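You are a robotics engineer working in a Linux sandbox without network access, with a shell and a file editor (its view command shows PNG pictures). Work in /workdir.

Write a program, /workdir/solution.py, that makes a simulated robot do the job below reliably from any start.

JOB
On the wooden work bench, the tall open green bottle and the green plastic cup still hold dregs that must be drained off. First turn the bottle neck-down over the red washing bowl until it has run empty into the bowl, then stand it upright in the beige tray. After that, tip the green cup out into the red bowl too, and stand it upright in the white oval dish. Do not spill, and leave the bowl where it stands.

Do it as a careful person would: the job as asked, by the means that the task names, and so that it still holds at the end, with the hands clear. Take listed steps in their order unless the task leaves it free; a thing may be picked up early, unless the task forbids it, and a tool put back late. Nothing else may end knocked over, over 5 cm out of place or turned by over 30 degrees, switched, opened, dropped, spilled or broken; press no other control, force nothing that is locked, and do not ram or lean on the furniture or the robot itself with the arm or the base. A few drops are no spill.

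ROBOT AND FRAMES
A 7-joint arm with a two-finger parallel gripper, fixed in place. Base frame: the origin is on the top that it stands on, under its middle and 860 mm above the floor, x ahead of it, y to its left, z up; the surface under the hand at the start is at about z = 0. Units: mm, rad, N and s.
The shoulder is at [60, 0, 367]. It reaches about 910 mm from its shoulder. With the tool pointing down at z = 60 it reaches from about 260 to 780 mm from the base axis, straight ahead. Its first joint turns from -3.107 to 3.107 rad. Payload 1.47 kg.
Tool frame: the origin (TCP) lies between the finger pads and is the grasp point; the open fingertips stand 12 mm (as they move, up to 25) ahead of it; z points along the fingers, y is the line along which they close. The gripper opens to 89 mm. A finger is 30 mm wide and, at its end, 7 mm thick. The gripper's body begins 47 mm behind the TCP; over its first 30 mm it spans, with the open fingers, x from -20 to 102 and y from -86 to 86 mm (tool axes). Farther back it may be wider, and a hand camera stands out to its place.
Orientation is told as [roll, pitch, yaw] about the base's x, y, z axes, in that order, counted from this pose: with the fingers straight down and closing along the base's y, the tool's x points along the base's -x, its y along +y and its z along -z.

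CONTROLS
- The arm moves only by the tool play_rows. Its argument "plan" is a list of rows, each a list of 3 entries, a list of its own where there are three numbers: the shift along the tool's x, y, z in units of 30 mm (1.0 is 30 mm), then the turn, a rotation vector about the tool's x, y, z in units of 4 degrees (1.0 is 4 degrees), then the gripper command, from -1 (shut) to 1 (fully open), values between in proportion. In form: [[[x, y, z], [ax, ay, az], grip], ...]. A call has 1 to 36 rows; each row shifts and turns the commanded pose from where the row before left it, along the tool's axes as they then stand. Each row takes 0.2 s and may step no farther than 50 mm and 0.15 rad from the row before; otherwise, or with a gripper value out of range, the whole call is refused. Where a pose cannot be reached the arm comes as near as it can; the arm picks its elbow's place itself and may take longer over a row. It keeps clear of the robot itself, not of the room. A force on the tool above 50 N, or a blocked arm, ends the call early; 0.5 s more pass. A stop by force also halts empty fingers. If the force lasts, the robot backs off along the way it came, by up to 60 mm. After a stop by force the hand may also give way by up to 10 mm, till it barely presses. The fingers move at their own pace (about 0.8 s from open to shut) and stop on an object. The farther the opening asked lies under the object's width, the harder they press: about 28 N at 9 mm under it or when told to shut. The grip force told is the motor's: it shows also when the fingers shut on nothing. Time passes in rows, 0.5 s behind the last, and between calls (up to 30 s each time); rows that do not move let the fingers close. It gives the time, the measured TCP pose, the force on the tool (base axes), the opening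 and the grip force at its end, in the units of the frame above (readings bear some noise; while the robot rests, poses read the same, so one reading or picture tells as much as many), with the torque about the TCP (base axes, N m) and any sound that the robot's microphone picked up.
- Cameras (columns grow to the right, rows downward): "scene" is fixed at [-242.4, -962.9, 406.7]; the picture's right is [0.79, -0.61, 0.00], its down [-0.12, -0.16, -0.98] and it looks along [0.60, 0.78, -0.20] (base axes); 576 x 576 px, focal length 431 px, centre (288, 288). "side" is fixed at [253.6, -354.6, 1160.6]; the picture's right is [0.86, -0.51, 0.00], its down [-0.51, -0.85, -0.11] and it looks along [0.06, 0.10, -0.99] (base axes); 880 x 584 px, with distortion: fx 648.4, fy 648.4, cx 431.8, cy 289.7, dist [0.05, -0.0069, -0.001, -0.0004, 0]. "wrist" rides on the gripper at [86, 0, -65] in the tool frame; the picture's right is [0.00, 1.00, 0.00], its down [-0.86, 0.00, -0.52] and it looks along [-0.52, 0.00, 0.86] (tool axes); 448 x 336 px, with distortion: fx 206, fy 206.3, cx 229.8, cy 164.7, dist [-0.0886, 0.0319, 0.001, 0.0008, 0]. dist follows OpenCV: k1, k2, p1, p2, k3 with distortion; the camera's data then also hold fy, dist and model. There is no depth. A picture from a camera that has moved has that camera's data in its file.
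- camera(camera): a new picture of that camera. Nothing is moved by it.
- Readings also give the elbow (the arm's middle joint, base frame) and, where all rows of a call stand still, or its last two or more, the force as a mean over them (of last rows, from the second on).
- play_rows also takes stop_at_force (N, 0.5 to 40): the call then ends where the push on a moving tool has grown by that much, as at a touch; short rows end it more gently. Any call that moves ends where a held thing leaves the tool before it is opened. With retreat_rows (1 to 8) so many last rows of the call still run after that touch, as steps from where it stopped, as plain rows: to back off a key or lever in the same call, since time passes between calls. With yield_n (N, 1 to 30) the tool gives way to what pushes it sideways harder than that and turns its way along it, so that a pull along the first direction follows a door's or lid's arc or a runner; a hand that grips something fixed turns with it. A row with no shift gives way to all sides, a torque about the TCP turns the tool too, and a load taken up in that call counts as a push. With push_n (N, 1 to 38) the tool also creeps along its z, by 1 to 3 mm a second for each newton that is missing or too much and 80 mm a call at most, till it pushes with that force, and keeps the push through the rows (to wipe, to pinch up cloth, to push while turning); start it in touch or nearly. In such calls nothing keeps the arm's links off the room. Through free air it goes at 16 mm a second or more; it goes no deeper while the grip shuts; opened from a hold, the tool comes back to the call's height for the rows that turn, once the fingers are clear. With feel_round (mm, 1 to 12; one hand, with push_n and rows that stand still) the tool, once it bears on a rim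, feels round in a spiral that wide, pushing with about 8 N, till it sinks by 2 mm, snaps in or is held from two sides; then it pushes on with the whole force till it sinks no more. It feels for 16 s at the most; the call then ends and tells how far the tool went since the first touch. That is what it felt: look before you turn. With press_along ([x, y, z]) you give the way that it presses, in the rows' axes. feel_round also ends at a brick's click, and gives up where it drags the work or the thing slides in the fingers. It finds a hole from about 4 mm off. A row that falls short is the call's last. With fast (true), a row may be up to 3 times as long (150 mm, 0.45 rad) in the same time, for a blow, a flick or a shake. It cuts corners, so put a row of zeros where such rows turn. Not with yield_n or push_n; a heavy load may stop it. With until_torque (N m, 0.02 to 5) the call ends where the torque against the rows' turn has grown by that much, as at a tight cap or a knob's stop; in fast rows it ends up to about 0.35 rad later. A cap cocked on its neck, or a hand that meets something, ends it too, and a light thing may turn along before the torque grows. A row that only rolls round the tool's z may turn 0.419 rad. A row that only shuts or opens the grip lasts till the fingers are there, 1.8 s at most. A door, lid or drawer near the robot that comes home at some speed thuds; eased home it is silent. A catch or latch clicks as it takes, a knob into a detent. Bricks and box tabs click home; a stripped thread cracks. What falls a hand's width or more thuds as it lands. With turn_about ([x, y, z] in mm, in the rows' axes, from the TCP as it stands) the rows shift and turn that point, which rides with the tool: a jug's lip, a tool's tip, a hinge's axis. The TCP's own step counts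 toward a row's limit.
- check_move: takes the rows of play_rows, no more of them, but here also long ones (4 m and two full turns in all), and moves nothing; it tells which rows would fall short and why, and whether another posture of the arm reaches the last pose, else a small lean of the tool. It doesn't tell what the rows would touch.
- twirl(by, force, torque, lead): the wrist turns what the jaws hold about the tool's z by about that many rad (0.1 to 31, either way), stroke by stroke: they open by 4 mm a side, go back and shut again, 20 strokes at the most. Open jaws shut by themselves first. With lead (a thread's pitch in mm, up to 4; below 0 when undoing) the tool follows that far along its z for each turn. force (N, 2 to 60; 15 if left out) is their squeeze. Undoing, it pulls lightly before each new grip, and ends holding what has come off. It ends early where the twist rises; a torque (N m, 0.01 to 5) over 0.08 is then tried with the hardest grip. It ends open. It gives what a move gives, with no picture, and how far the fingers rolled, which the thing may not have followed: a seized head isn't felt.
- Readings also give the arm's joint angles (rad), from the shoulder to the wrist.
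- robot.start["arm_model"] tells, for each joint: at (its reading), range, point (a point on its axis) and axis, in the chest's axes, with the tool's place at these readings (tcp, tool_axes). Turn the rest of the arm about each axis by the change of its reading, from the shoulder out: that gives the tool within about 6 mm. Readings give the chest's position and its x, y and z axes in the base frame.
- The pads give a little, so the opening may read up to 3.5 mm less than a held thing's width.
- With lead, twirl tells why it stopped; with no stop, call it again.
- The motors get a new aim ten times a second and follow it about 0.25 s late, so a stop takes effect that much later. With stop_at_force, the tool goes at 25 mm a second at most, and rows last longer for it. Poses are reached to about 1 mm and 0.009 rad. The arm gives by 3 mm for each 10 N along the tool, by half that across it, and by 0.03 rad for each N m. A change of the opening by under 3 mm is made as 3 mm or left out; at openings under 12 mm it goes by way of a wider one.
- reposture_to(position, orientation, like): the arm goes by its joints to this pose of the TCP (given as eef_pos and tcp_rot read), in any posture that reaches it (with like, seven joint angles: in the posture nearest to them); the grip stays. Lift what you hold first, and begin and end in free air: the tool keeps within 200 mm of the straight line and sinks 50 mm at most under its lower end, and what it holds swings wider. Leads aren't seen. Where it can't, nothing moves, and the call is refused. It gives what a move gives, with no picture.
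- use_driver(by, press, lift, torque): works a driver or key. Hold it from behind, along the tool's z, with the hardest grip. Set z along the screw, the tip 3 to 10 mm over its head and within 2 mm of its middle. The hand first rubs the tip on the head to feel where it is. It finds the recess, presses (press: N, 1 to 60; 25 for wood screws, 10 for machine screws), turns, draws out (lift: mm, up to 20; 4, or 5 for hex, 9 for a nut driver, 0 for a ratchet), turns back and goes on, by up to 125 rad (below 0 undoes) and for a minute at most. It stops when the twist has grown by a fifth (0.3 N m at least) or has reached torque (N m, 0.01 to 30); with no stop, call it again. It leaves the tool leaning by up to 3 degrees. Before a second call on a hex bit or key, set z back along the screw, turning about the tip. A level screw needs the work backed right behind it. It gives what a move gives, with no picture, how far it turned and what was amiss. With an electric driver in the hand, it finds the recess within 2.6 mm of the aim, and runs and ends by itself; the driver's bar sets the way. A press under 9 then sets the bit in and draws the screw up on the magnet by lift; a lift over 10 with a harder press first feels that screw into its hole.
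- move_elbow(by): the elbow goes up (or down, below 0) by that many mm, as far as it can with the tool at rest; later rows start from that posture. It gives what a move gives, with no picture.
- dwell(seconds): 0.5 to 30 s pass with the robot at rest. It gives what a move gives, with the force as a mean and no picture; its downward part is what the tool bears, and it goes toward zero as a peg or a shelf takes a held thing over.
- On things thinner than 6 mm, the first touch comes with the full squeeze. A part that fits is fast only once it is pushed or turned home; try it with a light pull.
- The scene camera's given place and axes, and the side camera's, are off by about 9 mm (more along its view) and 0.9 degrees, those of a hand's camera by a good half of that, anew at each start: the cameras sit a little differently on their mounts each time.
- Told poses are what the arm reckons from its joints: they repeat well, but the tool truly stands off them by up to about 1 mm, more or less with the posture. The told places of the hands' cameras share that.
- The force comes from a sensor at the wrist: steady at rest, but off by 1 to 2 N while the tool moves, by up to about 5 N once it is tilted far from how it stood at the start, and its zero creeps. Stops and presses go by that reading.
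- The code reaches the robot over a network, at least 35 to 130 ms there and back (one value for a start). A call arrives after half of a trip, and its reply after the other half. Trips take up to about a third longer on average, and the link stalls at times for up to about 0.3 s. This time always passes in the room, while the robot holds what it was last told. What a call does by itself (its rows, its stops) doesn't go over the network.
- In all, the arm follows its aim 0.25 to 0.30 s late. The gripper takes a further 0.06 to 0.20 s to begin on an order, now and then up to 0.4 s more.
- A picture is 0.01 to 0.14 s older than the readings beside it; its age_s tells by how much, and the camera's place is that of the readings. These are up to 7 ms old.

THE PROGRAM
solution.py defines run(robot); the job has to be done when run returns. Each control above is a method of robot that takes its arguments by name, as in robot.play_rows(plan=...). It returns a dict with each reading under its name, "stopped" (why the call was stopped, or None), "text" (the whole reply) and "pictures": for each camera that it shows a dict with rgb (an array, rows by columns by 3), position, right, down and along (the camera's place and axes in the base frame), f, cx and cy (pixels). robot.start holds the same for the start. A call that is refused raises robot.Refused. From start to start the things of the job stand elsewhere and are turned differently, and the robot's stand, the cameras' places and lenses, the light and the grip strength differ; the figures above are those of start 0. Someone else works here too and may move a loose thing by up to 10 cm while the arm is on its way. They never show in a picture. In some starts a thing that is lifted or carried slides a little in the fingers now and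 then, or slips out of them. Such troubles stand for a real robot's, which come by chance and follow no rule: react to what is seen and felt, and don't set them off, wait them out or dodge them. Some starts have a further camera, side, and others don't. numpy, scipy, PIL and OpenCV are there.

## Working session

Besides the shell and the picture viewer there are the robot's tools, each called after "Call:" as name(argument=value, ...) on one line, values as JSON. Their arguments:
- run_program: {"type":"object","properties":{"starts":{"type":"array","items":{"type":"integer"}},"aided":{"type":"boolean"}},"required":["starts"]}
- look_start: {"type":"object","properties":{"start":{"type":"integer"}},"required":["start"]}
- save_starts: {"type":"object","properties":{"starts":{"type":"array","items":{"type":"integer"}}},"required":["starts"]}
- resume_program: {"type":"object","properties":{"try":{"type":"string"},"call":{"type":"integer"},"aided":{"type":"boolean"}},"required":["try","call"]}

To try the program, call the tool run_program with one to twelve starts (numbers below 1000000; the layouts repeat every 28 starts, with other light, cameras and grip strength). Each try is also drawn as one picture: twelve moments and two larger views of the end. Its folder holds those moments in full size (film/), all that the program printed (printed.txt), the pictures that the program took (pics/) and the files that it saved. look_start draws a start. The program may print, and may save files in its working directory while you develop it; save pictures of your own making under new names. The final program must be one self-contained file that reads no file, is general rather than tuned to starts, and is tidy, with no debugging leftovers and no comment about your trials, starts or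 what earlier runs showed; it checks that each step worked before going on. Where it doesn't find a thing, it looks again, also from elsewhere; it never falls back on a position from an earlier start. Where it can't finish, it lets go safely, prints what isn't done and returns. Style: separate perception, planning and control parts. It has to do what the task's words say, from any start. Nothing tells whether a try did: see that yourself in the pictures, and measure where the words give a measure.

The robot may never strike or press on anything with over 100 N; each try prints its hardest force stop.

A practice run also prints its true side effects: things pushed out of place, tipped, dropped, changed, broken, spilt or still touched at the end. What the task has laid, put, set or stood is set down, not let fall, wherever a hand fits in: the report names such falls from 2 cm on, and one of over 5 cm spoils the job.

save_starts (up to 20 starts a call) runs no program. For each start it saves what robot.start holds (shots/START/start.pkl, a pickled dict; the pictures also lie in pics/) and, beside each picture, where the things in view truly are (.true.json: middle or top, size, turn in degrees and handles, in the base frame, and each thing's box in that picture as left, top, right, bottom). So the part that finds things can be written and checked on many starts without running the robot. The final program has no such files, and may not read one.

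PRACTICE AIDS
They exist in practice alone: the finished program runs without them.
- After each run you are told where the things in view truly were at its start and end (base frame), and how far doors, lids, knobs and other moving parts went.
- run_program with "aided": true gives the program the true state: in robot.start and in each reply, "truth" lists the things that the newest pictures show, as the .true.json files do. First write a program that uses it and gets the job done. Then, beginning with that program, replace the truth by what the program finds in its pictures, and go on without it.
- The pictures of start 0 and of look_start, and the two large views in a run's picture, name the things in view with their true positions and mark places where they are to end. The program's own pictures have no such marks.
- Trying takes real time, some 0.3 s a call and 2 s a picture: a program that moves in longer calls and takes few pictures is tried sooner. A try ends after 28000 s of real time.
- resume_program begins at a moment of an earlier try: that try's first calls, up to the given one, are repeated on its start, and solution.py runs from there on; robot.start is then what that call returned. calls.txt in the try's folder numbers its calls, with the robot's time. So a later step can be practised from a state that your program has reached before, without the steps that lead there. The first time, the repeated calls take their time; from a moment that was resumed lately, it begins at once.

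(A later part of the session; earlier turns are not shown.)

View /workdir/runs/030_start1034/film.png

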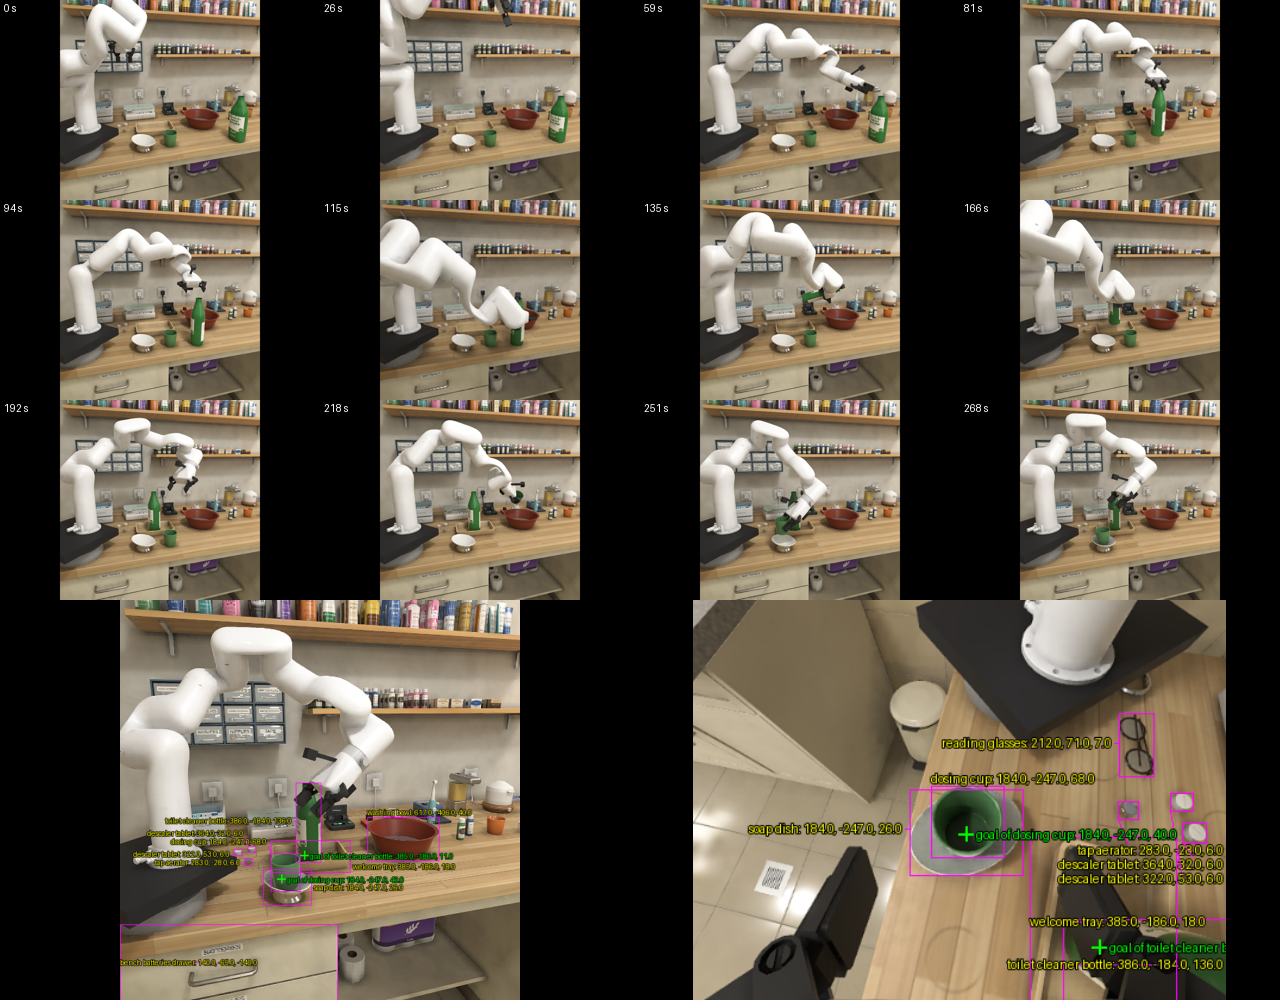

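Call:
run_program(starts=[1045,1046,1047,1048,1049,1050,1051,1052,1053,1055,1056,1057])

```text
start 1045: the program ran to its end; ended at 178 s after 119 calls; force stops 0; side effects: none; picture: runs/031_start1045/film.png
truly, at the start (base frame, mm): toilet cleaner bottle middle [204.0, 216.0, 132.0], turned 45.0 degrees; washing bowl middle [410.0, 184.0, 40.0], turned -135.0 degrees; welcome tray middle [621.0, 373.0, 18.0], turned 56.0 degrees; dosing cup middle [373.0, 393.0, 35.0], turned 143.0 degrees; soap dish middle [472.0, 554.0, 26.0], turned 162.0 degrees; white toothbrush head middle [310.0, 2.0, 185.0], turned -135.0 degrees; electric toothbrush middle [311.0, 0.0, 86.0], turned -135.0 degrees
truly, at the end (base frame, mm): toilet cleaner bottle middle [620.0, 377.0, 136.0], turned 151.0 degrees; washing bowl middle [410.0, 184.0, 40.0], turned -135.0 degrees; welcome tray middle [621.0, 373.0, 18.0], turned 56.0 degrees; dosing cup middle [471.0, 556.0, 68.0], turned -163.0 degrees; soap dish middle [473.0, 555.0, 26.0], turned 162.0 degrees; tap aerator middle [749.0, 495.0, 6.0], turned -135.0 degrees
truly, parts that move: battery tester test button slides from 0 (shut) to 3 (open) mm: -0 at the start, -0 to -0 on the way, -0 at the end; electric toothbrush on button slides from 0 (shut) to 3 (open) mm: -0 at the start, -0 to -0 on the way, -0 at the end; battery charger charge button slides from 0 (shut) to 3 (open) mm: -0 at the start, -0 to -0 on the way, -0 at the end; ultraviolet steriliser start button slides from 0 (shut) to 3 (open) mm: -0 at the start, -0 to -0 on the way, -0 at the end; ultraviolet steriliser lid turns from 0 (shut) to 105 (open) degrees: -0 at the start, -0 to -0 on the way, -0 at the end; ultrasonic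 cleaner start button slides from 0 (shut) to 3 (open) mm: -0 at the start, -0 to -0 on the way, -0 at the end; bench batteries drawer slides from 0 (shut) to 370 (open) mm: 0 at the start, 0 to 0 on the way, 0 at the end

start 1046: the program ran to its end; ended at 181 s after 115 calls; force stops 0; side effects: none; picture: runs/031_start1046/film.png
truly, at the start (base frame, mm): toilet cleaner bottle middle [218.0, 249.0, 132.0], turned 37.0 degrees; washing bowl middle [453.0, 207.0, 40.0], turned 43.0 degrees; welcome tray middle [624.0, 429.0, 18.0], turned -42.0 degrees; dosing cup middle [279.0, 352.0, 35.0], turned 147.0 degrees; soap dish middle [460.0, 516.0, 26.0], turned -135.0 degrees; white toothbrush head middle [310.0, 2.0, 185.0], turned -135.0 degrees
truly, at the end (base frame, mm): toilet cleaner bottle middle [625.0, 428.0, 136.0], turned 160.0 degrees; washing bowl middle [453.0, 207.0, 40.0], turned 43.0 degrees; welcome tray middle [624.0, 429.0, 18.0], turned -43.0 degrees; dosing cup middle [460.0, 516.0, 68.0], turned -170.0 degrees; soap dish middle [460.0, 516.0, 26.0], turned -135.0 degrees; tap aerator middle [750.0, 495.0, 6.0], turned -135.0 degrees
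truly, parts that move: electric toothbrush on button slides from 0 (shut) to 3 (open) mm: -0 at the start, -0 to -0 on the way, -0 at the end; battery tester test button slides from 0 (shut) to 3 (open) mm: -0 at the start, -0 to -0 on the way, -0 at the end; ultraviolet steriliser start button slides from 0 (shut) to 3 (open) mm: -0 at the start, -0 to -0 on the way, -0 at the end; ultraviolet steriliser lid turns from 0 (shut) to 105 (open) degrees: -0 at the start, -0 to -0 on the way, -0 at the end; ultrasonic cleaner start button slides from 0 (shut) to 3 (open) mm: -0 at the start, -0 to -0 on the way, -0 at the end; bench batteries drawer slides from 0 (shut) to 370 (open) mm: 0 at the start, 0 to 0 on the way, 0 at the end; battery charger charge button slides from 0 (shut) to 3 (open) mm: -0 at the start, -0 to -0 on the way, -0 at the end

start 1047: the program ran to its end; ended at 238 s after 149 calls; force stops 0; side effects: none; picture: runs/031_start1047/film.png
truly, at the start (base frame, mm): toilet cleaner bottle middle [110.0, -175.0, 132.0], turned 74.0 degrees; washing bowl middle [147.0, -438.0, 40.0], turned 133.0 degrees; welcome tray middle [327.0, -619.0, 18.0], turned -146.0 degrees; dosing cup middle [413.0, -393.0, 35.0], turned 125.0 degrees; soap dish middle [518.0, -517.0, 26.0], turned 109.0 degrees; guest shampoo cap middle [-42.0, -212.0, 74.0], turned 145.0 degrees; guest shampoo bottle middle [-42.0, -212.0, 39.0], turned 145.0 degrees; guest shower gel cap middle [-106.0, -191.0, 74.0], turned 120.0 degrees; electric toothbrush on button middle [10.0, -301.0, 115.0], slid to -0.0 (shut 0.0, open 3.0); white toothbrush head middle [2.0, -310.0, 185.0], turned 135.0 degrees; guest shower gel bottle middle [-106.0, -191.0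, 39.0], turned 120.0 degrees; electric toothbrush middle [0.0, -311.0, 86.0], turned 135.0 degrees; soap cup middle [-177.0, -106.0, 30.0], turned 135.0 degrees; guest soap box flap middle [-247.0, -6.0, 42.0], turned to -0.0 degrees (shut 0.0, open 150.0); guest soap box middle [-247.0, -7.0, 20.0], turned 147.0 degrees
truly, at the end (base frame, mm): toilet cleaner bottle middle [327.0, -618.0, 136.0], turned -132.0 degrees; washing bowl middle [147.0, -438.0, 40.0], turned 133.0 degrees; welcome tray middle [327.0, -619.0, 18.0], turned -146.0 degrees; dosing cup middle [518.0, -516.0, 69.0], turned 114.0 degrees; soap dish middle [518.0, -517.0, 26.0], turned 109.0 degrees; tap aerator middle [495.0, -750.0, 6.0], turned 135.0 degrees; descaler tablet middle [414.0, -810.0, 6.0], turned -175.0 degrees; descaler tablet middle [456.0, -831.0, 6.0], turned 135.0 degrees
truly, parts that move: electric toothbrush on button slides from 0 (shut) to 3 (open) mm: -0 at the start, -0 to -0 on the way, -0 at the end; guest soap box flap turns from 0 (shut) to 150 (open) degrees: -0 at the start, -0 to -0 on the way, -0 at the end; battery tester test button slides from 0 (shut) to 3 (open) mm: -0 at the start, -0 to -0 on the way, -0 at the end; battery charger charge button slides from 0 (shut) to 3 (open) mm: -0 at the start, -0 to -0 on the way, -0 at the end; ultraviolet steriliser start button slides from 0 (shut) to 3 (open) mm: -0 at the start, -0 to -0 on the way, -0 at the end; ultraviolet steriliser lid turns from 0 (shut) to 105 (open) degrees: -0 at the start, -0 to -0 on the way, -0 at the end; ultrasonic cleaner start button slides from 0 (shut) to 3 (open) mm: -0 at the start, -0 to -0 on the way, -0 at the end; bench batteries drawer slides from 0 (shut)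 to 370 (open) mm: 0 at the start, 0 to 0 on the way, 0 at the end

start 1048: the program ran to its end; ended at 234 s after 150 calls; force stops 0; side effects: none; picture: runs/031_start1048/film.png
truly, at the start (base frame, mm): toilet cleaner bottle middle [577.0, -611.0, 132.0], turned 29.0 degrees; washing bowl middle [641.0, -377.0, 40.0], turned -141.0 degrees; welcome tray middle [414.0, -203.0, 18.0], turned -132.0 degrees; dosing cup middle [357.0, -435.0, 35.0], turned -150.0 degrees; soap dish middle [197.0, -306.0, 26.0], turned -138.0 degrees; thread tape reel middle [613.0, 166.0, 356.0], turned -45.0 degrees; suction cup middle [612.0, 162.0, 506.0], turned -36.0 degrees; tape drawer middle [658.0, 174.0, 365.0], slid to 0.0 (shut 0.0, open 110.0); brass nipple middle [533.0, 247.0, 363.0], turned -43.0 degrees; washer seals drawer middle [658.0, 174.0, 440.0], slid to 0.0 (shut 0.0, open 110.0); guest shampoo bottle middle [741.0, -15.0, 509.0], turned -38.0 degrees; tap aerator middle [531.0, 247.0, 430.0], turned -42.0 degrees; ultraviolet steriliser start button middle [569.0, -39.0, 46.0], slid to -0.0 (shut 0.0, open 3.0); nipples drawer middle [576.0, 255.0, 365.0], slid to 0.0 (shut 0.0, open 110.0); guest shampoo cap middle [741.0, -15.0, 544.0], turned -38.0 degrees; ultraviolet steriliser lid middle [571.0, 78.0, 69.0], turned to -0.0 degrees (shut 0.0, open 105.0)
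truly, at the end (base frame, mm): toilet cleaner bottle middle [411.0, -207.0, 136.0], turned 54.0 degrees; washing bowl middle [641.0, -377.0, 40.0], turned -141.0 degrees; welcome tray middle [414.0, -203.0, 18.0], turned -132.0 degrees; dosing cup middle [198.0, -305.0, 69.0], turned -92.0 degrees; soap dish middle [197.0, -306.0, 26.0], turned -138.0 degrees; tap aerator middle [283.0, -28.0, 6.0], turned -45.0 degrees
truly, parts that move: tape drawer slides from 0 (shut) to 110 (open) mm: 0 at the start, 0 to 0 on the way, 0 at the end; washer seals drawer slides from 0 (shut) to 110 (open) mm: 0 at the start, 0 to 0 on the way, 0 at the end; ultraviolet steriliser start button slides from 0 (shut) to 3 (open) mm: -0 at the start, -0 to -0 on the way, -0 at the end; nipples drawer slides from 0 (shut) to 110 (open) mm: 0 at the start, 0 to 0 on the way, 0 at the end; ultraviolet steriliser lid turns from 0 (shut) to 105 (open) degrees: -0 at the start, -0 to -0 on the way, -0 at the end; electric toothbrush on button slides from 0 (shut) to 3 (open) mm: -0 at the start, -0 to -0 on the way, -0 at the end; battery tester test button slides from 0 (shut) to 3 (open) mm: -0 at the start, -0 to -0 on the way, -0 at the end; battery charger charge button slides from 0 (shut) to 3 (open) mm: -0 at the start, -0 to -0 on the way, -0 at the end

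start 1049: the program ran to its end; ended at 199 s after 128 calls; force stops 0; side effects: none; picture: runs/031_start1049/film.png
truly, at the start (base frame, mm): toilet cleaner bottle middle [345.0, 68.0, 132.0], turned -123.0 degrees; washing bowl middle [434.0, -155.0, 40.0], turned 9.0 degrees; welcome tray middle [695.0, -165.0, 18.0], turned -102.0 degrees; dosing cup middle [682.0, 49.0, 35.0], turned -132.0 degrees; soap dish middle [828.0, 41.0, 26.0], turned 173.0 degrees
truly, at the end (base frame, mm): toilet cleaner bottle middle [695.0, -164.0, 136.0], turned -79.0 degrees; washing bowl middle [434.0, -155.0, 40.0], turned 9.0 degrees; welcome tray middle [695.0, -165.0, 18.0], turned -102.0 degrees; dosing cup middle [829.0, 41.0, 69.0], turned -128.0 degrees; soap dish middle [828.0, 40.0, 26.0], turned 173.0 degrees; tap aerator middle [880.0, -180.0, 6.0], turned 180.0 degrees; reading glasses middle [1000.0, -200.0, 7.0], turned -172.0 degrees; bench batteries drawer middle [955.0, -54.0, -140.0], slid to 0.0 (shut 0.0, open 370.0); descaler tablet middle [910.0, -265.0, 6.0], turned 180.0 degrees; descaler tablet middle [865.0, -280.0, 6.0], turned -130.0 degrees
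truly, parts that move: electric toothbrush on button slides from 0 (shut) to 3 (open) mm: -0 at the start, -0 to -0 on the way, -0 at the end; battery tester test button slides from 0 (shut) to 3 (open) mm: -0 at the start, -0 to -0 on the way, -0 at the end; battery charger charge button slides from 0 (shut) to 3 (open) mm: -0 at the start, -0 to -0 on the way, -0 at the end; ultraviolet steriliser start button slides from 0 (shut) to 3 (open) mm: -0 at the start, -0 to -0 on the way, -0 at the end; ultraviolet steriliser lid turns from 0 (shut) to 105 (open) degrees: -0 at the start, -0 to -0 on the way, -0 at the end; bench batteries drawer slides from 0 (shut) to 370 (open) mm: 0 at the start, 0 to 0 on the way, 0 at the end; ultrasonic cleaner start button slides from 0 (shut) to 3 (open) mm: -0 at the start, -0 to -0 on the way, -0 at the end; bench candles drawer slides from 0 (shut) to 370 (open) mm: 0 at the start, 0 to 0 on the way, 0 at the end

start 1050: the program ran to its end; ended at 177 s after 115 calls; force stops 0; side effects: none; picture: runs/031_start1050/film.png
truly, at the start (base frame, mm): toilet cleaner bottle middle [862.0, -66.0, 132.0], turned 162.0 degrees; washing bowl middle [631.0, 153.0, 40.0], turned 177.0 degrees; welcome tray middle [325.0, 158.0, 18.0], turned 96.0 degrees; dosing cup middle [713.0, -70.0, 35.0], turned 127.0 degrees; soap dish middle [336.0, -83.0, 26.0], turned -33.0 degrees; guest shampoo bottle middle [485.0, 463.0, 509.0], turned 7.0 degrees; guest shampoo cap middle [485.0, 463.0, 544.0], turned 7.0 degrees; guest shampoo bottle middle [525.0, 464.0, 509.0], turned 5.0 degrees; ultraviolet steriliser start button middle [380.0, 324.0, 46.0], slid to -0.0 (shut 0.0, open 3.0); suction cup middle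 [268.0, 498.0, 506.0], turned 9.0 degrees; guest shampoo cap middle [525.0, 464.0, 544.0], turned 5.0 degrees; guest shampoo bottle middle [565.0, 465.0, 509.0], turned -1.0 degrees; guest shampoo bottle middle [486.0, 504.0, 509.0], turned 7.0 degrees; tape drawer middle [293.0, 538.0, 365.0], slid to 0.0 (shut 0.0, open 110.0); washer seals drawer middle [293.0, 538.0, 440.0], slid to 0.0 (shut 0.0, open 110.0); guest shampoo cap middle [565.0, 465.0, 544.0], turned -1.0 degrees
truly, at the end (base frame, mm): toilet cleaner bottle middle [325.0, 158.0, 136.0], turned -94.0 degrees; washing bowl middle [631.0, 153.0, 40.0], turned 177.0 degrees; welcome tray middle [325.0, 158.0, 18.0], turned 96.0 degrees; dosing cup middle [338.0, -84.0, 69.0], turned 139.0 degrees; soap dish middle [336.0, -83.0, 26.0], turned -32.0 degrees; tap aerator middle [170.0, 130.0, 6.0], turned 0.0 degrees; bench batteries drawer middle [95.0, 4.0, -140.0], slid to 0.0 (shut 0.0, open 370.0); reading glasses middle [50.0, 150.0, 7.0], turned 8.0 degrees; descaler tablet middle [185.0, 230.0, 6.0], turned 50.0 degrees; descaler tablet middle [140.0, 215.0, 6.0], turned 0.0 degrees
truly, parts that move: ultraviolet steriliser start button slides from 0 (shut) to 3 (open) mm: -0 at the start, -0 to -0 on the way, -0 at the end; tape drawer slides from 0 (shut) to 110 (open) mm: 0 at the start, 0 to 0 on the way, 0 at the end; washer seals drawer slides from 0 (shut) to 110 (open) mm: 0 at the start, 0 to 0 on the way, 0 at the end; electric toothbrush on button slides from 0 (shut) to 3 (open) mm: -0 at the start, -0 to -0 on the way, -0 at the end; battery tester test button slides from 0 (shut) to 3 (open) mm: -0 at the start, -0 to -0 on the way, -0 at the end; guest soap box flap turns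 from 0 (shut) to 150 (open) degrees: -0 at the start, -0 to -0 on the way, -0 at the end; battery charger charge button slides from 0 (shut) to 3 (open) mm: -0 at the start, -0 to -0 on the way, -0 at the end; ultraviolet steriliser lid turns from 0 (shut) to 105 (open) degrees: -0 at the start, -0 to -0 on the way, -0 at the end

start 1051: the program ran to its end; ended at 179 s after 113 calls; force stops 0; side effects: none; picture: runs/031_start1051/film.png
truly, at the start (base frame, mm): toilet cleaner bottle middle [239.0, 297.0, 132.0], turned -138.0 degrees; washing bowl middle [410.0, 184.0, 40.0], turned -135.0 degrees; welcome tray middle [626.0, 365.0, 18.0], turned -72.0 degrees; dosing cup middle [286.0, 414.0, 35.0], turned 60.0 degrees; soap dish middle [433.0, 555.0, 26.0], turned -146.0 degrees; guest shower gel bottle middle [623.0, -101.0, 509.0], turned -139.0 degrees; guest shower gel bottle middle [595.0, -130.0, 509.0], turned -138.0 degrees; guest shower gel bottle middle [653.0, -72.0, 509.0], turned -132.0 degrees; guest shower gel cap middle [623.0, -101.0, 544.0], turned -139.0 degrees; guest shower gel cap middle [595.0, -130.0, 544.0], turned -138.0 degrees; guest shower gel cap middle [653.0, -72.0, 544.0], turned -132.0 degrees; guest conditioner bottle middle [543.0, -184.0, 509.0], turned -129.0 degrees; guest conditioner cap middle [543.0, -184.0, 544.0], turned -129.0 degrees; guest shampoo bottle middle [707.0, -21.0, 509.0], turned -136.0 degrees; guest conditioner bottle middle [515.0, -213.0, 509.0], turned -133.0 degrees; guest shower gel bottle middle [654.0, -130.0, 509.0], turned -130.0 degrees
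truly, at the end (base frame, mm): toilet cleaner bottle middle [626.0, 364.0, 136.0], turned -34.0 degrees; washing bowl middle [410.0, 184.0, 40.0], turned -135.0 degrees; welcome tray middle [626.0, 365.0, 18.0], turned -72.0 degrees; dosing cup middle [432.0, 554.0, 68.0], turned 48.0 degrees; soap dish middle [433.0, 555.0, 26.0], turned -146.0 degrees
truly, parts that move: electric toothbrush on button slides from 0 (shut) to 3 (open) mm: -0 at the start, -0 to -0 on the way, -0 at the end; battery tester test button slides from 0 (shut) to 3 (open) mm: -0 at the start, -0 to -0 on the way, -0 at the end; battery charger charge button slides from 0 (shut) to 3 (open) mm: -0 at the start, -0 to -0 on the way, -0 at the end; ultraviolet steriliser start button slides from 0 (shut) to 3 (open) mm: -0 at the start, -0 to -0 on the way, -0 at the end; ultraviolet steriliser lid turns from 0 (shut) to 105 (open) degrees: -0 at the start, -0 to -0 on the way, -0 at the end; ultrasonic cleaner start button slides from 0 (shut) to 3 (open) mm: -0 at the start, -0 to -0 on the way, -0 at the end; bench batteries drawer slides from 0 (shut) to 370 (open) mm: 0 at the start, 0 to 0 on the way, 0 at the end

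start 1052: the program ran to its end; ended at 172 s after 113 calls; force stops 0; side effects: none; picture: runs/031_start1052/film.png
truly, at the start (base frame, mm): toilet cleaner bottle middle [221.0, 290.0, 132.0], turned 48.0 degrees; washing bowl middle [438.0, 221.0, 40.0], turned -126.0 degrees; welcome tray middle [677.0, 369.0, 18.0], turned -36.0 degrees; dosing cup middle [328.0, 406.0, 35.0], turned 28.0 degrees; soap dish middle [470.0, 541.0, 26.0], turned 89.0 degrees; white toothbrush head middle [310.0, 2.0, 185.0], turned -135.0 degrees; guest shower gel bottle middle [595.0, -130.0, 509.0], turned -138.0 degrees; guest conditioner bottle middle [543.0, -184.0, 509.0], turned -129.0 degrees; guest shower gel bottle middle [623.0, -101.0, 509.0], turned -139.0 degrees; guest conditioner bottle middle [515.0, -213.0, 509.0], turned -133.0 degrees; guest shower gel cap middle [595.0, -130.0, 544.0], turned -138.0 degrees; guest conditioner cap middle [543.0, -184.0, 544.0], turned -129.0 degrees; guest shower gel bottle middle [653.0, -72.0, 509.0], turned -132.0 degrees; electric toothbrush on button middle [301.0, 10.0, 115.0], slid to -0.0 (shut 0.0, open 3.0); guest shower gel cap middle [623.0, -101.0, 544.0], turned -139.0 degrees; guest conditioner cap middle [515.0, -213.0, 544.0], turned -133.0 degrees
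truly, at the end (base frame, mm): toilet cleaner bottle middle [674.0, 372.0, 136.0], turned 144.0 degrees; washing bowl middle [438.0, 221.0, 40.0], turned -126.0 degrees; welcome tray middle [677.0, 369.0, 18.0], turned -36.0 degrees; dosing cup middle [469.0, 541.0, 69.0], turned 69.0 degrees; soap dish middle [469.0, 541.0, 26.0], turned 89.0 degrees; tap aerator middle [749.0, 495.0, 6.0], turned -135.0 degrees
truly, parts that move: electric toothbrush on button slides from 0 (shut) to 3 (open) mm: -0 at the start, -0 to -0 on the way, -0 at the end; battery tester test button slides from 0 (shut) to 3 (open) mm: -0 at the start, -0 to -0 on the way, -0 at the end; battery charger charge button slides from 0 (shut) to 3 (open) mm: -0 at the start, -0 to -0 on the way, -0 at the end; ultraviolet steriliser start button slides from 0 (shut) to 3 (open) mm: -0 at the start, -0 to -0 on the way, -0 at the end; ultraviolet steriliser lid turns from 0 (shut) to 105 (open) degrees: -0 at the start, -0 to -0 on the way, -0 at the end; ultrasonic cleaner start button slides from 0 (shut) to 3 (open) mm: -0 at the start, -0 to -0 on the way, -0 at the end; tape drawer slides from 0 (shut) to 110 (open) mm: 0 at the start, 0 to 0 on the way, 0 at the end; bench batteries drawer slides from 0 (shut) to 370 (open) mm: 0 at the start, 0 to 0 on the way, 0 at the end

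start 1053: the program ran to its end; ended at 200 s after 122 calls; force stops 0; side effects: none; picture: runs/031_start1053/film.png
truly, at the start (base frame, mm): toilet cleaner bottle middle [215.0, -26.0, 132.0], turned -138.0 degrees; washing bowl middle [438.0, -160.0, 40.0], turned 75.0 degrees; welcome tray middle [698.0, -167.0, 18.0], turned 108.0 degrees; dosing cup middle [521.0, 52.0, 35.0], turned 130.0 degrees; soap dish middle [893.0, 14.0, 26.0], turned 114.0 degrees; white toothbrush head middle [220.0, -218.0, 185.0], turned -180.0 degrees
truly, at the end (base frame, mm): toilet cleaner bottle middle [698.0, -166.0, 136.0], turned -74.0 degrees; washing bowl middle [438.0, -160.0, 40.0], turned 75.0 degrees; welcome tray middle [698.0, -167.0, 18.0], turned 108.0 degrees; dosing cup middle [893.0, 13.0, 68.0], turned -145.0 degrees; soap dish middle [892.0, 14.0, 26.0], turned 114.0 degrees; tap aerator middle [880.0, -180.0, 6.0], turned 180.0 degrees; reading glasses middle [1000.0, -200.0, 7.0], turned -172.0 degrees; descaler tablet middle [910.0, -265.0, 6.0], turned 180.0 degrees; descaler tablet middle [865.0, -280.0, 6.0], turned -130.0 degrees; bangle middle [1140.0, -200.0, 5.0], turned -180.0 degrees
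truly, parts that move: electric toothbrush on button slides from 0 (shut) to 3 (open) mm: -0 at the start, -0 to -0 on the way, -0 at the end; battery tester test button slides from 0 (shut) to 3 (open) mm: -0 at the start, -0 to -0 on the way, -0 at the end; battery charger charge button slides from 0 (shut) to 3 (open) mm: -0 at the start, -0 to -0 on the way, -0 at the end; ultraviolet steriliser start button slides from 0 (shut) to 3 (open) mm: -0 at the start, -0 to -0 on the way, -0 at the end; ultraviolet steriliser lid turns from 0 (shut) to 105 (open) degrees: -0 at the start, -0 to -0 on the way, -0 at the end; ultrasonic cleaner start button slides from 0 (shut) to 3 (open) mm: -0 at the start, -0 to -0 on the way, -0 at the end

start 1055: the program ran to its end; ended at 180 s after 117 calls; force stops 0; side effects: none; picture: runs/031_start1055/film.png
truly, at the start (base frame, mm): toilet cleaner bottle middle [255.0, 356.0, 132.0], turned 97.0 degrees; washing bowl middle [401.0, 144.0, 40.0], turned -51.0 degrees; welcome tray middle [620.0, 285.0, 18.0], turned 44.0 degrees; dosing cup middle [375.0, 406.0, 35.0], turned 76.0 degrees; soap dish middle [573.0, 617.0, 26.0], turned -10.0 degrees; white toothbrush head middle [310.0, 2.0, 185.0], turned -135.0 degrees; electric toothbrush on button middle [301.0, 10.0, 115.0], slid to -0.0 (shut 0.0, open 3.0)
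truly, at the end (base frame, mm): toilet cleaner bottle middle [621.0, 286.0, 136.0], turned 138.0 degrees; washing bowl middle [401.0, 144.0, 40.0], turned -51.0 degrees; welcome tray middle [620.0, 285.0, 18.0], turned 44.0 degrees; dosing cup middle [574.0, 617.0, 69.0], turned 120.0 degrees; soap dish middle [573.0, 617.0, 26.0], turned -10.0 degrees; tap aerator middle [749.0, 495.0, 6.0], turned -135.0 degrees; descaler tablet middle [810.0, 414.0, 6.0], turned -85.0 degrees; descaler tablet middle [831.0, 456.0, 6.0], turned -135.0 degrees; reading glasses middle [848.0, 566.0, 7.0], turned -127.0 degrees; bench batteries drawer middle [713.0, 638.0, -140.0], slid to 0.0 (shut 0.0, open 370.0); ultraviolet steriliser start button middle [738.0, 209.0, 46.0], slid to -0.0 (shut 0.0, open 3.0)
truly, parts that move: electric toothbrush on button slides from 0 (shut) to 3 (open) mm: -0 at the start, -0 to -0 on the way, -0 at the end; battery tester test button slides from 0 (shut) to 3 (open) mm: -0 at the start, -0 to -0 on the way, -0 at the end; battery charger charge button slides from 0 (shut) to 3 (open) mm: -0 at the start, -0 to -0 on the way, -0 at the end; label printer switch turns from 0 (shut) to 14 (open) degrees: -0 at the start, -0 to -0 on the way, -0 at the end; ultraviolet steriliser start button slides from 0 (shut) to 3 (open) mm: -0 at the start, -0 to -0 on the way, -0 at the end; ultraviolet steriliser lid turns from 0 (shut) to 105 (open) degrees: -0 at the start, -0 to -0 on the way, -0 at the end; ultrasonic cleaner start button slides from 0 (shut) to 3 (open) mm: -0 at the start, -0 to -0 on the way, -0 at the end; bench batteries drawer slides from 0 (shut) to 370 (open) mm: 0 at the start, 0 to 0 on the way, 0 at the end

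start 1056: the program ran to its end; ended at 246 s after 149 calls; force stops 0; side effects: none; picture: runs/031_start1056/film.png
truly, at the start (base frame, mm): toilet cleaner bottle middle [548.0, -660.0, 132.0], turned 54.0 degrees; washing bowl middle [622.0, -398.0, 40.0], turned 132.0 degrees; welcome tray middle [429.0, -140.0, 18.0], turned -154.0 degrees; dosing cup middle [347.0, -400.0, 35.0], turned -1.0 degrees; soap dish middle [224.0, -277.0, 26.0], turned -95.0 degrees
truly, at the end (base frame, mm): toilet cleaner bottle middle [429.0, -138.0, 136.0], turned 54.0 degrees; washing bowl middle [622.0, -398.0, 40.0], turned 132.0 degrees; welcome tray middle [429.0, -140.0, 18.0], turned -154.0 degrees; dosing cup middle [224.0, -276.0, 69.0], turned -47.0 degrees; soap dish middle [224.0, -277.0, 26.0], turned -95.0 degrees; tap aerator middle [283.0, -28.0, 6.0], turned -45.0 degrees; bench batteries drawer middle [140.0, -65.0, -140.0], slid to -0.0 (shut 0.0, open 370.0); reading glasses middle [212.0, 71.0, 7.0], turned -37.0 degrees; descaler tablet middle [322.0, 53.0, 6.0], turned -45.0 degrees; descaler tablet middle [364.0, 32.0, 6.0], turned 5.0 degrees
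truly, parts that move: ultrasonic cleaner start button slides from 0 (shut) to 3 (open) mm: -0 at the start, -0 to -0 on the way, -0 at the end; electric toothbrush on button slides from 0 (shut) to 3 (open) mm: -0 at the start, -0 to -0 on the way, -0 at the end; battery tester test button slides from 0 (shut) to 3 (open) mm: -0 at the start, -0 to -0 on the way, -0 at the end; battery charger charge button slides from 0 (shut) to 3 (open) mm: -0 at the start, -0 to -0 on the way, -0 at the end; ultraviolet steriliser start button slides from 0 (shut) to 3 (open) mm: -0 at the start, -0 to -0 on the way, -0 at the end; ultraviolet steriliser lid turns from 0 (shut) to 105 (open) degrees: -0 at the start, -0 to -0 on the way, -0 at the end; bench batteries drawer slides from 0 (shut) to 370 (open) mm: -0 at the start, -0 to -0 on the way, -0 at the end; bench candles drawer slides from 0 (shut) to 370 (open) mm: 0 at the start, 0 to 0 on the way, 0 at the end

start 1057: the program ran to its end; ended at 187 s after 116 calls; force stops 0; side effects: none; picture: runs/031_start1057/film.png
truly, at the start (base frame, mm): toilet cleaner bottle middle [213.0, 327.0, 132.0], turned -4.0 degrees; washing bowl middle [383.0, 158.0, 40.0], turned -40.0 degrees; welcome tray middle [615.0, 361.0, 18.0], turned -135.0 degrees; dosing cup middle [398.0, 467.0, 35.0], turned -61.0 degrees; soap dish middle [583.0, 530.0, 26.0], turned -145.0 degrees
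truly, at the end (base frame, mm): toilet cleaner bottle middle [619.0, 361.0, 136.0], turned -1.0 degrees; washing bowl middle [383.0, 158.0, 40.0], turned -40.0 degrees; welcome tray middle [615.0, 361.0, 18.0], turned -135.0 degrees; dosing cup middle [583.0, 531.0, 69.0], turned -53.0 degrees; soap dish middle [583.0, 530.0, 26.0], turned -145.0 degrees; tap aerator middle [749.0, 495.0, 6.0], turned -135.0 degrees; descaler tablet middle [810.0, 414.0, 6.0], turned -85.0 degrees; descaler tablet middle [831.0, 456.0, 6.0], turned -135.0 degrees; reading glasses middle [848.0, 566.0, 7.0], turned -127.0 degrees; bench batteries drawer middle [713.0, 638.0, -140.0], slid to 0.0 (shut 0.0, open 370.0); ultraviolet steriliser start button middle [738.0, 209.0, 46.0], slid to -0.0 (shut 0.0, open 3.0)
truly, parts that move: electric toothbrush on button slides from 0 (shut) to 3 (open) mm: -0 at the start, -0 to -0 on the way, -0 at the end; battery tester test button slides from 0 (shut) to 3 (open) mm: -0 at the start, -0 to -0 on the way, -0 at the end; battery charger charge button slides from 0 (shut) to 3 (open) mm: -0 at the start, -0 to -0 on the way, -0 at the end; ultraviolet steriliser start button slides from 0 (shut) to 3 (open) mm: -0 at the start, -0 to -0 on the way, -0 at the end; ultraviolet steriliser lid turns from 0 (shut) to 105 (open) degrees: -0 at the start, -0 to -0 on the way, -0 at the end; ultrasonic cleaner start button slides from 0 (shut) to 3 (open) mm: -0 at the start, -0 to -0 on the way, -0 at the end; bench batteries drawer slides from 0 (shut) to 370 (open) mm: 0 at the start, 0 to 0 on the way, 0 at the end; bench candles drawer slides from 0 (shut) to 370 (open) mm: 0 at the start, 0 to 0 on the way, 0 at the end
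```

```bash
cd /workdir && sed -n 1,60p solution.py; echo ......; grep -n -i -E "open\(|pickle|truth|start [0-9]|trial|debug|imwrite|np\.save|np\.load|earlier run|TODO" solution.py; echo ......; sed -n 1560,1858p solution.py
```

```text
"""Drain the green bottle and the green cup into the red bowl, then put each in its place.

Parts: geometry, shapes, the arm's model, perception, planning, control and the job itself.
Lengths are in mm, angles in rad, and poses are 4 x 4 matrices in the base frame.
"""
import contextlib
import itertools
from dataclasses import dataclass, field, replace

import cv2
import numpy as np
from scipy import ndimage, optimize
from scipy.spatial.transform import Rotation


class Trouble(Exception):
    """A step could not be done."""


# ======================================================================================
# Geometry
# ======================================================================================

UP = np.array([0.0, 0.0, 1.0])
FINGERS_DOWN = np.diag([-1.0, 1.0, -1.0])


def transform(rotation=np.eye(3), position=np.zeros(3)):
    """Poses from rotations and positions; leading axes broadcast."""
    rotation, position = np.asarray(rotation, float), np.asarray(position, float)
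    poses = np.zeros(np.broadcast_shapes(rotation.shape[:-2], position.shape[:-1]) + (4, 4))
    poses[..., :3, :3], poses[..., :3, 3], poses[..., 3, 3] = rotation, position, 1.0
    return poses


def inverse(poses):
    back = np.swapaxes(poses[..., :3, :3], -1, -2)
    return transform(back, -(back @ poses[..., :3, 3:])[..., 0])


def apply(poses, points):
    """Points (n x 3) carried by one or many poses."""
    return points @ np.swapaxes(poses[..., :3, :3], -1, -2) + poses[..., None, :3, 3]


def shifted(poses, offset):
    return transform(position=offset) @ poses


def turn(axis, angle):
    """Rotations about the coordinate axis of that number."""
    cos, sin = np.cos(angle), np.sin(angle)
    i, j = (axis + 1) % 3, (axis + 2) % 3
    out = np.zeros(np.shape(angle) + (3, 3))
    out[..., axis, axis] = 1.0
    out[..., i, i], out[..., i, j], out[..., j, i], out[..., j, j] = cos, -sin, sin, cos
    return out


def rotation_vector(rotations):
......
......
        self.scene = self.observer.scene
        self.space, random = Space(self.arm, self.scene), np.random.default_rng(0)
        self.router, self.planner = Router(self.space, random), Planner(self.space, random)
        self.cameras = [camera for camera, palette in self.observer.palettes.items()
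                        if camera == "wrist" or not palette.poor]
        self.held, self.grasps = None, None
        self.emptied = set()

    # ---- moving

    def move(self, path, **pace):
        """Follows a path to its end, with what the hand holds."""
        stopped = self.driver.follow(path, **pace)
        self.check_hold(stopped)
        if stopped:
            raise Setback(stopped)

    def check_hold(self, stopped):
        if self.held and stopped:
            self.driver.wait(1.0)
        if self.held and self.driver.opening < self.driver.aim + 2.0:
            name, self.held = self.held.name, None
            raise Setback(f"the {name} has left the fingers", name)

    def go_to(self, find_route):
        """Follows a route, and asks for a new one whenever the arm has left it."""
        for _ in range(5):
            route = find_route(self.driver.joints)
            if route is None:
                return False
            if not self.driver.travel(route):
                return True
        return False

    def rise(self):
        """Takes the empty hand straight up, out from among the things."""
        lowest = (self.arm.balls(self.driver.joints)[:, 2] - self.arm.radii)[self.arm.links == HAND].min()
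        if lowest < TALLEST:
            self.driver.follow([raised(self.driver.pose, TALLEST + 20.0 - lowest)])

    # ---- looking

    def views(self, cameras=("wrist",)):
        return [self.observer.view(camera, self.driver.picture(camera), self.driver.joints,
                                   self.driver.opening) for camera in cameras]

    def view_from(self, target, eye, spin=None):
        """Looks from there, and with the fixed cameras too if the hand's is poor."""
        self.go_to(lambda joints: self.router.to_view(joints, target, eye, spin))
        return self.views(self.cameras if self.observer.palettes["wrist"].poor else ["wrist"])

    def survey(self):
        scene, driver = self.scene, self.driver
        pictures = self.robot.start["pictures"]
        views = [self.observer.view(camera, pictures[camera], driver.joints, driver.opening)
                 for camera in self.observer.palettes]
        self.observer.find_bench(views)
        views = [view for view in views if view.camera in self.cameras]
        if driver.opening < FULL_OPENING - 3.0:
            driver.set_grip(FULL_OPENING)
        self.rise()
        for target, eye, spin in SURVEY_LOOKS:
            views += self.view_from(scene.place(*target), scene.place(*eye),
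                                    None if spin is None else bearing(scene.along) + spin)
            if not scene.wall_known:
                self.observer.find_wall(views)
        for name in self.observer.survey(views):
            views += self.look_for(name)
        self.observer.map_clutter(views)

    def look_for(self, name):
        """Looks at a thing's place from above, and over the whole bench if need be. Gives the views."""
        scene, views = self.scene, []
        known = [scene.things[name][:3, 3] * [1, 1, 0]] * 2 if name in scene.things else []
        for index, place in enumerate(known + [scene.place(along, 60.0) for along in (300, 550, 800)]):
            offset = scene.place(90.0 if index % 2 else -90.0, -140.0 if index % 2 else -20.0, 480.0)
            views += self.view_from(place + 60.0 * UP, place + offset)
            if index and self.observer.locate(name, views, place, 400.0):
                return views
        raise Trouble(f"the {name} is not to be found")

    def check(self, needed=None, cameras=None):
        """Updates the scene and the grip from new pictures, and gives the hand camera's view."""
        views, held = self.views(cameras or self.cameras), self.held
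        if held:
            self.held = Held(held.name, self.observer.in_hand(held.name, views, self.driver.pose, held.pose))
        shifts = {name: self.observer.follow(name, views) for name in SHAPES
                  if not (held and name == held.name)}
        if needed and shifts[needed] is None:
            raise Setback(f"the {needed} is not where it was", needed)
        return views[0]

    def is_in_place(self, name):
        things, base = self.scene.things, DESTINATIONS[name]
        x, y, z = (inverse(things[base]) @ things[name])[:3, 3]
        _, length, width, _ = SHAPES[base].rings[-1]
        inside = abs(x) < length - 35.0 and abs(y) < width - 25.0 and abs(z - SHAPES[base].floor) < 12.0
        return inside and lean(things[name]) < 0.2 and not (self.held and self.held.name == name)

    # ---- taking

    def plan_taking(self, name):
        """The best grasp family and way; the bottle may first have to be turned by its neck."""
        planner, full, place = self.planner, name not in self.emptied, self.scene.things[name][None]
        for effort in (1, 3):
            grasps = BODY_GRASPS[name]
            ways = planner.approach(name, grasps, place, 12 * effort)
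            way = planner.finishing(ways, name, full, effort).best()
            if name == "bottle" and (way is None or way.cost > 16.0):
                ways = planner.approach(name, NECK_GRASPS, place, 5 * effort)
                other = planner.turning(ways, name, full).best()
                if other is not None and (way is None or other.cost + 4.0 < way.cost):
                    grasps, way = NECK_GRASPS, other
            if way is not None:
                return grasps, way
        raise Trouble(f"the arm has no way to take the {name}")

    def take(self, name):
        """Grasps and lifts the thing."""
        planner, driver, full = self.planner, self.driver, name not in self.emptied
        grasps, way = self.plan_taking(name)
        posture = way.posture
        if not self.go_to(lambda joints: self.router.route(joints, posture)):
            raise Setback(f"the arm did not get to the {name}")
        self.check(name)
        ways = planner.approach_from(name, grasps, driver.joints)
        way = self.best_way(planner.turning if grasps is NECK_GRASPS else planner.finishing, ways, name, full)
        if way is None:
            raise Setback(f"no way leads to the {name} from here", name)
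        self.move(way.descend)
        for distance in (0.55 * grasps.run_up, 0.0):
            self.check(name, ["wrist"])
            if self.observer.shift(name, way.place) > 15.0:
                raise Setback(f"the {name} has been moved", name)
            place = self.scene.things[name]
            if SHAPES[name].round:
                place = transform(way.place[:3, :3], place[:3, 3])
            self.move([backed_off(place @ inverse(way.grip), distance)], speed=60.0)
        driver.set_grip(grasps.width - SQUEEZE[name])
        if abs(driver.opening - grasps.width) > 6.0:
            raise Setback(f"the fingers missed the {name}", name)
        grip = inverse(driver.pose) @ place
        grip[1, 3] = way.grip[1, 3]
        self.held, self.grasps = Held(name, grip), grasps
        self.observer.note_grip(name, *self.views(), driver.pose, grip)
        self.move([raised(driver.pose, HOVER)], speed=60.0)

    # ---- pouring and placing

    @staticmethod
    def best_way(plan, *arguments):
        for effort in (1, 3):
            way = plan(*arguments, effort=effort).best()
            if way is not None:
                return way
        return None

    def holding(self):
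        return self.planner.holding(self.driver.joints, self.held.pose)

    def go_on(self, name):
        """Looks, plans and does the next step with the thing in the hand."""
        full, by_neck = name not in self.emptied, self.grasps is NECK_GRASPS
        target = "bowl" if full else DESTINATIONS[name]
        view = self.check(None if by_neck else target)
        if full and inverse(self.held.pose)[2, 3] > self.grasps.height + FARTHEST_SLIDE:
            raise Setback(f"the {name} has slid too far in the fingers", name)
        way = None if by_neck else self.best_way(self.planner.finishing, self.holding(), name, full)
        if way is None:
            self.set_aside(self.best_way(self.planner.turning, self.holding(), name, full))
            return
        path = way.carry if full else way.transfer
        if np.linalg.norm(((path[-1] - self.driver.pose) @ self.held.pose)[:2, 3]) > NEAR:
            sights = (self.observer.sights(target, view, self.driver.pose, self.held, path)
                      & (gap(self.driver.pose, path)[0] > 100.0))
            self.move(path[:np.nonzero(sights)[0][-1] + 1] if sights.any() else path)
        elif full:
            self.pour(name, way)
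        else:
            self.move(path)
            self.set_down(name, way.end, target)

    def pour(self, name, way):
        """Tips the thing over the bowl until it has run empty, and rights it again."""
        driver, tipping = self.driver, way.tipping
        flowing = np.searchsorted(np.linspace(0.0, way.tilt, len(tipping)), FLOWING_TILT[name] - 0.2)
        self.move(np.concatenate([way.carry, way.line_up]))
        try:
            self.move(tipping[:flowing])
            self.check()
            lips = apply(tipping[flowing:] @ self.held.pose, way.lip[None])[:, 0]
            if np.linalg.norm((lips - self.scene.things["bowl"][:3, 3])[:, :2], axis=1).max() > NEAR:
                raise Setback(f"the {name} is not well over the bowl")
            self.move(tipping[flowing:], speed=60.0, spin=0.25)
            self.wait_until_drained()
            if lean(driver.pose @ self.held.pose) > way.tilt - 0.25:
                self.emptied.add(name)
        finally:
            self.move(tipping[np.argmin(gap(driver.pose, tipping)[1])::-1])

    def wait_until_drained(self):
        """Holds still until the load no longer gets lighter."""
        forces = [self.driver.wait(2.5)[2] for _ in range(3)]
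        while forces[-1] - forces[-3] > 0.05 and len(forces) < 20:
            forces.append(self.driver.wait(2.5)[2])
        self.check_hold(None)

    def set_aside(self, way=None):
        """Stands the held thing on the bench: by this way, by any way, or else right where it is."""
        name = self.held.name
        if way is None:
            way = self.best_way(self.planner.setting_aside, self.holding(), name)
        if way is None:
            held = self.driver.pose @ self.held.pose
            self.set_down(name, standing(*held[:2, 3], bearing(held[:3, 0])))
        else:
            self.move(way.transfer, speed=80.0)
            self.check()
            self.set_down(name, way.end)

    def set_down(self, name, place, base=None):
        """Lowers the held thing by feel onto its place, lets go and backs off."""
        driver = self.driver
        tool = place @ inverse(self.held.pose)
        over = raised(tool, max(driver.pose[2, 3] - tool[2, 3], 0.7 * HOVER))
        self.move([over], speed=60.0)
        driver.follow([raised(tool, 12.0)], speed=25.0, stop_at_force=4.0)
        for force in (2.5, 4.0):
            stopped = driver.follow([raised(tool, -14.0)], speed=12.0, stop_at_force=force)
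            self.check_hold(stopped)
            height = driver.pose[2, 3] - tool[2, 3]
            if stopped and height < 4.0:
                break
        if not stopped or (base and height > 10.0):
            self.move([over], speed=60.0)
            raise Setback(f"the {name} did not come to stand", base)
        self.observer.expect(name, driver.pose @ self.held.pose)
        self.held = None
        driver.set_grip(FULL_OPENING)
        away = backed_off(driver.pose, 75.0)
        self.move([away], speed=70.0)
        self.check(name)
        self.move([raised(away, 110.0)])

    # ---- the whole

    def free_hand(self):
        """Stands what the hand holds on the bench, or else just opens it, and takes it clear."""
        if self.held:
            self.set_aside()
        self.driver.set_grip(FULL_OPENING)
        self.rise()

    def drain(self, name):
        """Empties the thing and stands it in its place, going on from where each setback leaves it."""
        doubted, setbacks = None, 0
        for _ in range(MOST_STEPS):
            try:
                if doubted:
                    self.free_hand()
                    self.look_for(doubted)
                    doubted = None
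                elif self.held:
                    self.go_on(name)
                elif name in self.emptied and self.is_in_place(name):
                    return
                else:
                    self.take(name)
            except Setback as setback:
                setbacks += 1
                if setbacks > MOST_SETBACKS:
                    break
                print(f"Trying again: {setback}.")
                doubted = setback.doubted or (None if self.held else name)
        raise Trouble(f"too many attempts with the {name} failed")

    def left_undone(self):
        return ([f"empty the {name}" for name in DESTINATIONS if name not in self.emptied]
                + [f"stand the {name} in the {base}" for name, base in DESTINATIONS.items()
                   if not (name in self.emptied and self.is_in_place(name))])


def run(robot):
    job = Job(robot)
    try:
        job.survey()
        for _ in range(3):
            for name in DESTINATIONS:
                job.drain(name)
            job.check()
            if not job.left_undone():
                return
    except (Trouble, robot.Refused) as trouble:
        print(f"Stopped: {trouble}.")
    try:
        job.free_hand()
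    except (Trouble, robot.Refused) as trouble:
        print(f"Could not let go safely: {trouble}.")
    print(f"Not done: {', '.join(job.left_undone()) or 'a last check'}.")
```

```bash
cd /workdir && ls runs/031_start1057 runs/031_start1057/film; ls runs/031_start1057/pics | grep png | tr '\n' ' '; grep -c dwell runs/031_start10*/calls.txt; cat runs/03[01]_start*/printed.txt runs/029_start*/printed.txt
```

```text
runs/031_start1057:
calls.txt
film
film.png
pics
printed.txt
solution.py

runs/031_start1057/film:
00_0s.png
01_25s.png
02_41s.png
03_55s.png
04_68s.png
05_87s.png
06_99s.png
07_119s.png
08_131s.png
09_151s.png
10_179s.png
11_187s.png
000_scene.png 000_side.png 000_wrist.png 003_wrist.png 008_wrist.png 011_wrist.png 014_wrist.png 018_wrist.png 019_scene.png 020_side.png 023_wrist.png 025_wrist.png 029_wrist.png 031_wrist.png 032_scene.png 033_side.png 036_wrist.png 037_scene.png 038_side.png 042_wrist.png 043_scene.png 044_side.png 055_wrist.png 056_scene.png 057_side.png 060_wrist.png 061_scene.png 062_side.png 072_wrist.png 073_scene.png 074_side.png 079_wrist.png 080_scene.png 081_side.png 083_wrist.png 086_wrist.png 089_wrist.png 092_wrist.png 093_scene.png 094_side.png 096_wrist.png 097_scene.png 098_side.png 100_wrist.png 101_scene.png 102_side.png 105_wrist.png 106_scene.png 107_side.png 115_wrist.png 116_scene.png 117_side.png 119_wrist.png 120_scene.png 121_side.png 130_wrist.png 131_scene.png 132_side.png 134_wrist.png 135_scene.png 136_side.png runs/031_start1045/calls.txt:8
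runs/031_start1046/calls.txt:8
runs/031_start1047/calls.txt:9
runs/031_start1048/calls.txt:9
runs/031_start1049/calls.txt:8
runs/031_start1050/calls.txt:8
runs/031_start1051/calls.txt:8
runs/031_start1052/calls.txt:8
runs/031_start1053/calls.txt:12
runs/031_start1055/calls.txt:8
runs/031_start1056/calls.txt:9
runs/031_start1057/calls.txt:8
Trying again: the arm did not get to the bottle.
```

```bash
cd /workdir && cat > /tmp/montage.py <<'E'
import glob, cv2, numpy as np
tiles=[]
for d in sorted(glob.glob('runs/031_start*')):
    w=sorted(glob.glob(d+'/pics/*_wrist.png'))[-1]
    s=sorted(glob.glob(d+'/pics/*_scene.png'))[-1]
    a=cv2.imread(w); b=cv2.imread(s)
    a=cv2.resize(a,(320,240)); b=cv2.resize(b[170:470,40:540],(400,240))
    t=np.hstack([b,a]); cv2.putText(t,d[-4:],(4,18),0,0.6,(0,255,255),2); tiles.append(t)
rows=[np.hstack(tiles[i:i+2]) for i in range(0,12,2)]
cv2.imwrite('/tmp/ends031.png',np.vstack(rows))
E
python3 /tmp/montage.py; cmp solution.py runs/031_start1057/solution.py && echo "same file as tried"
```

```text
same file as tried
```

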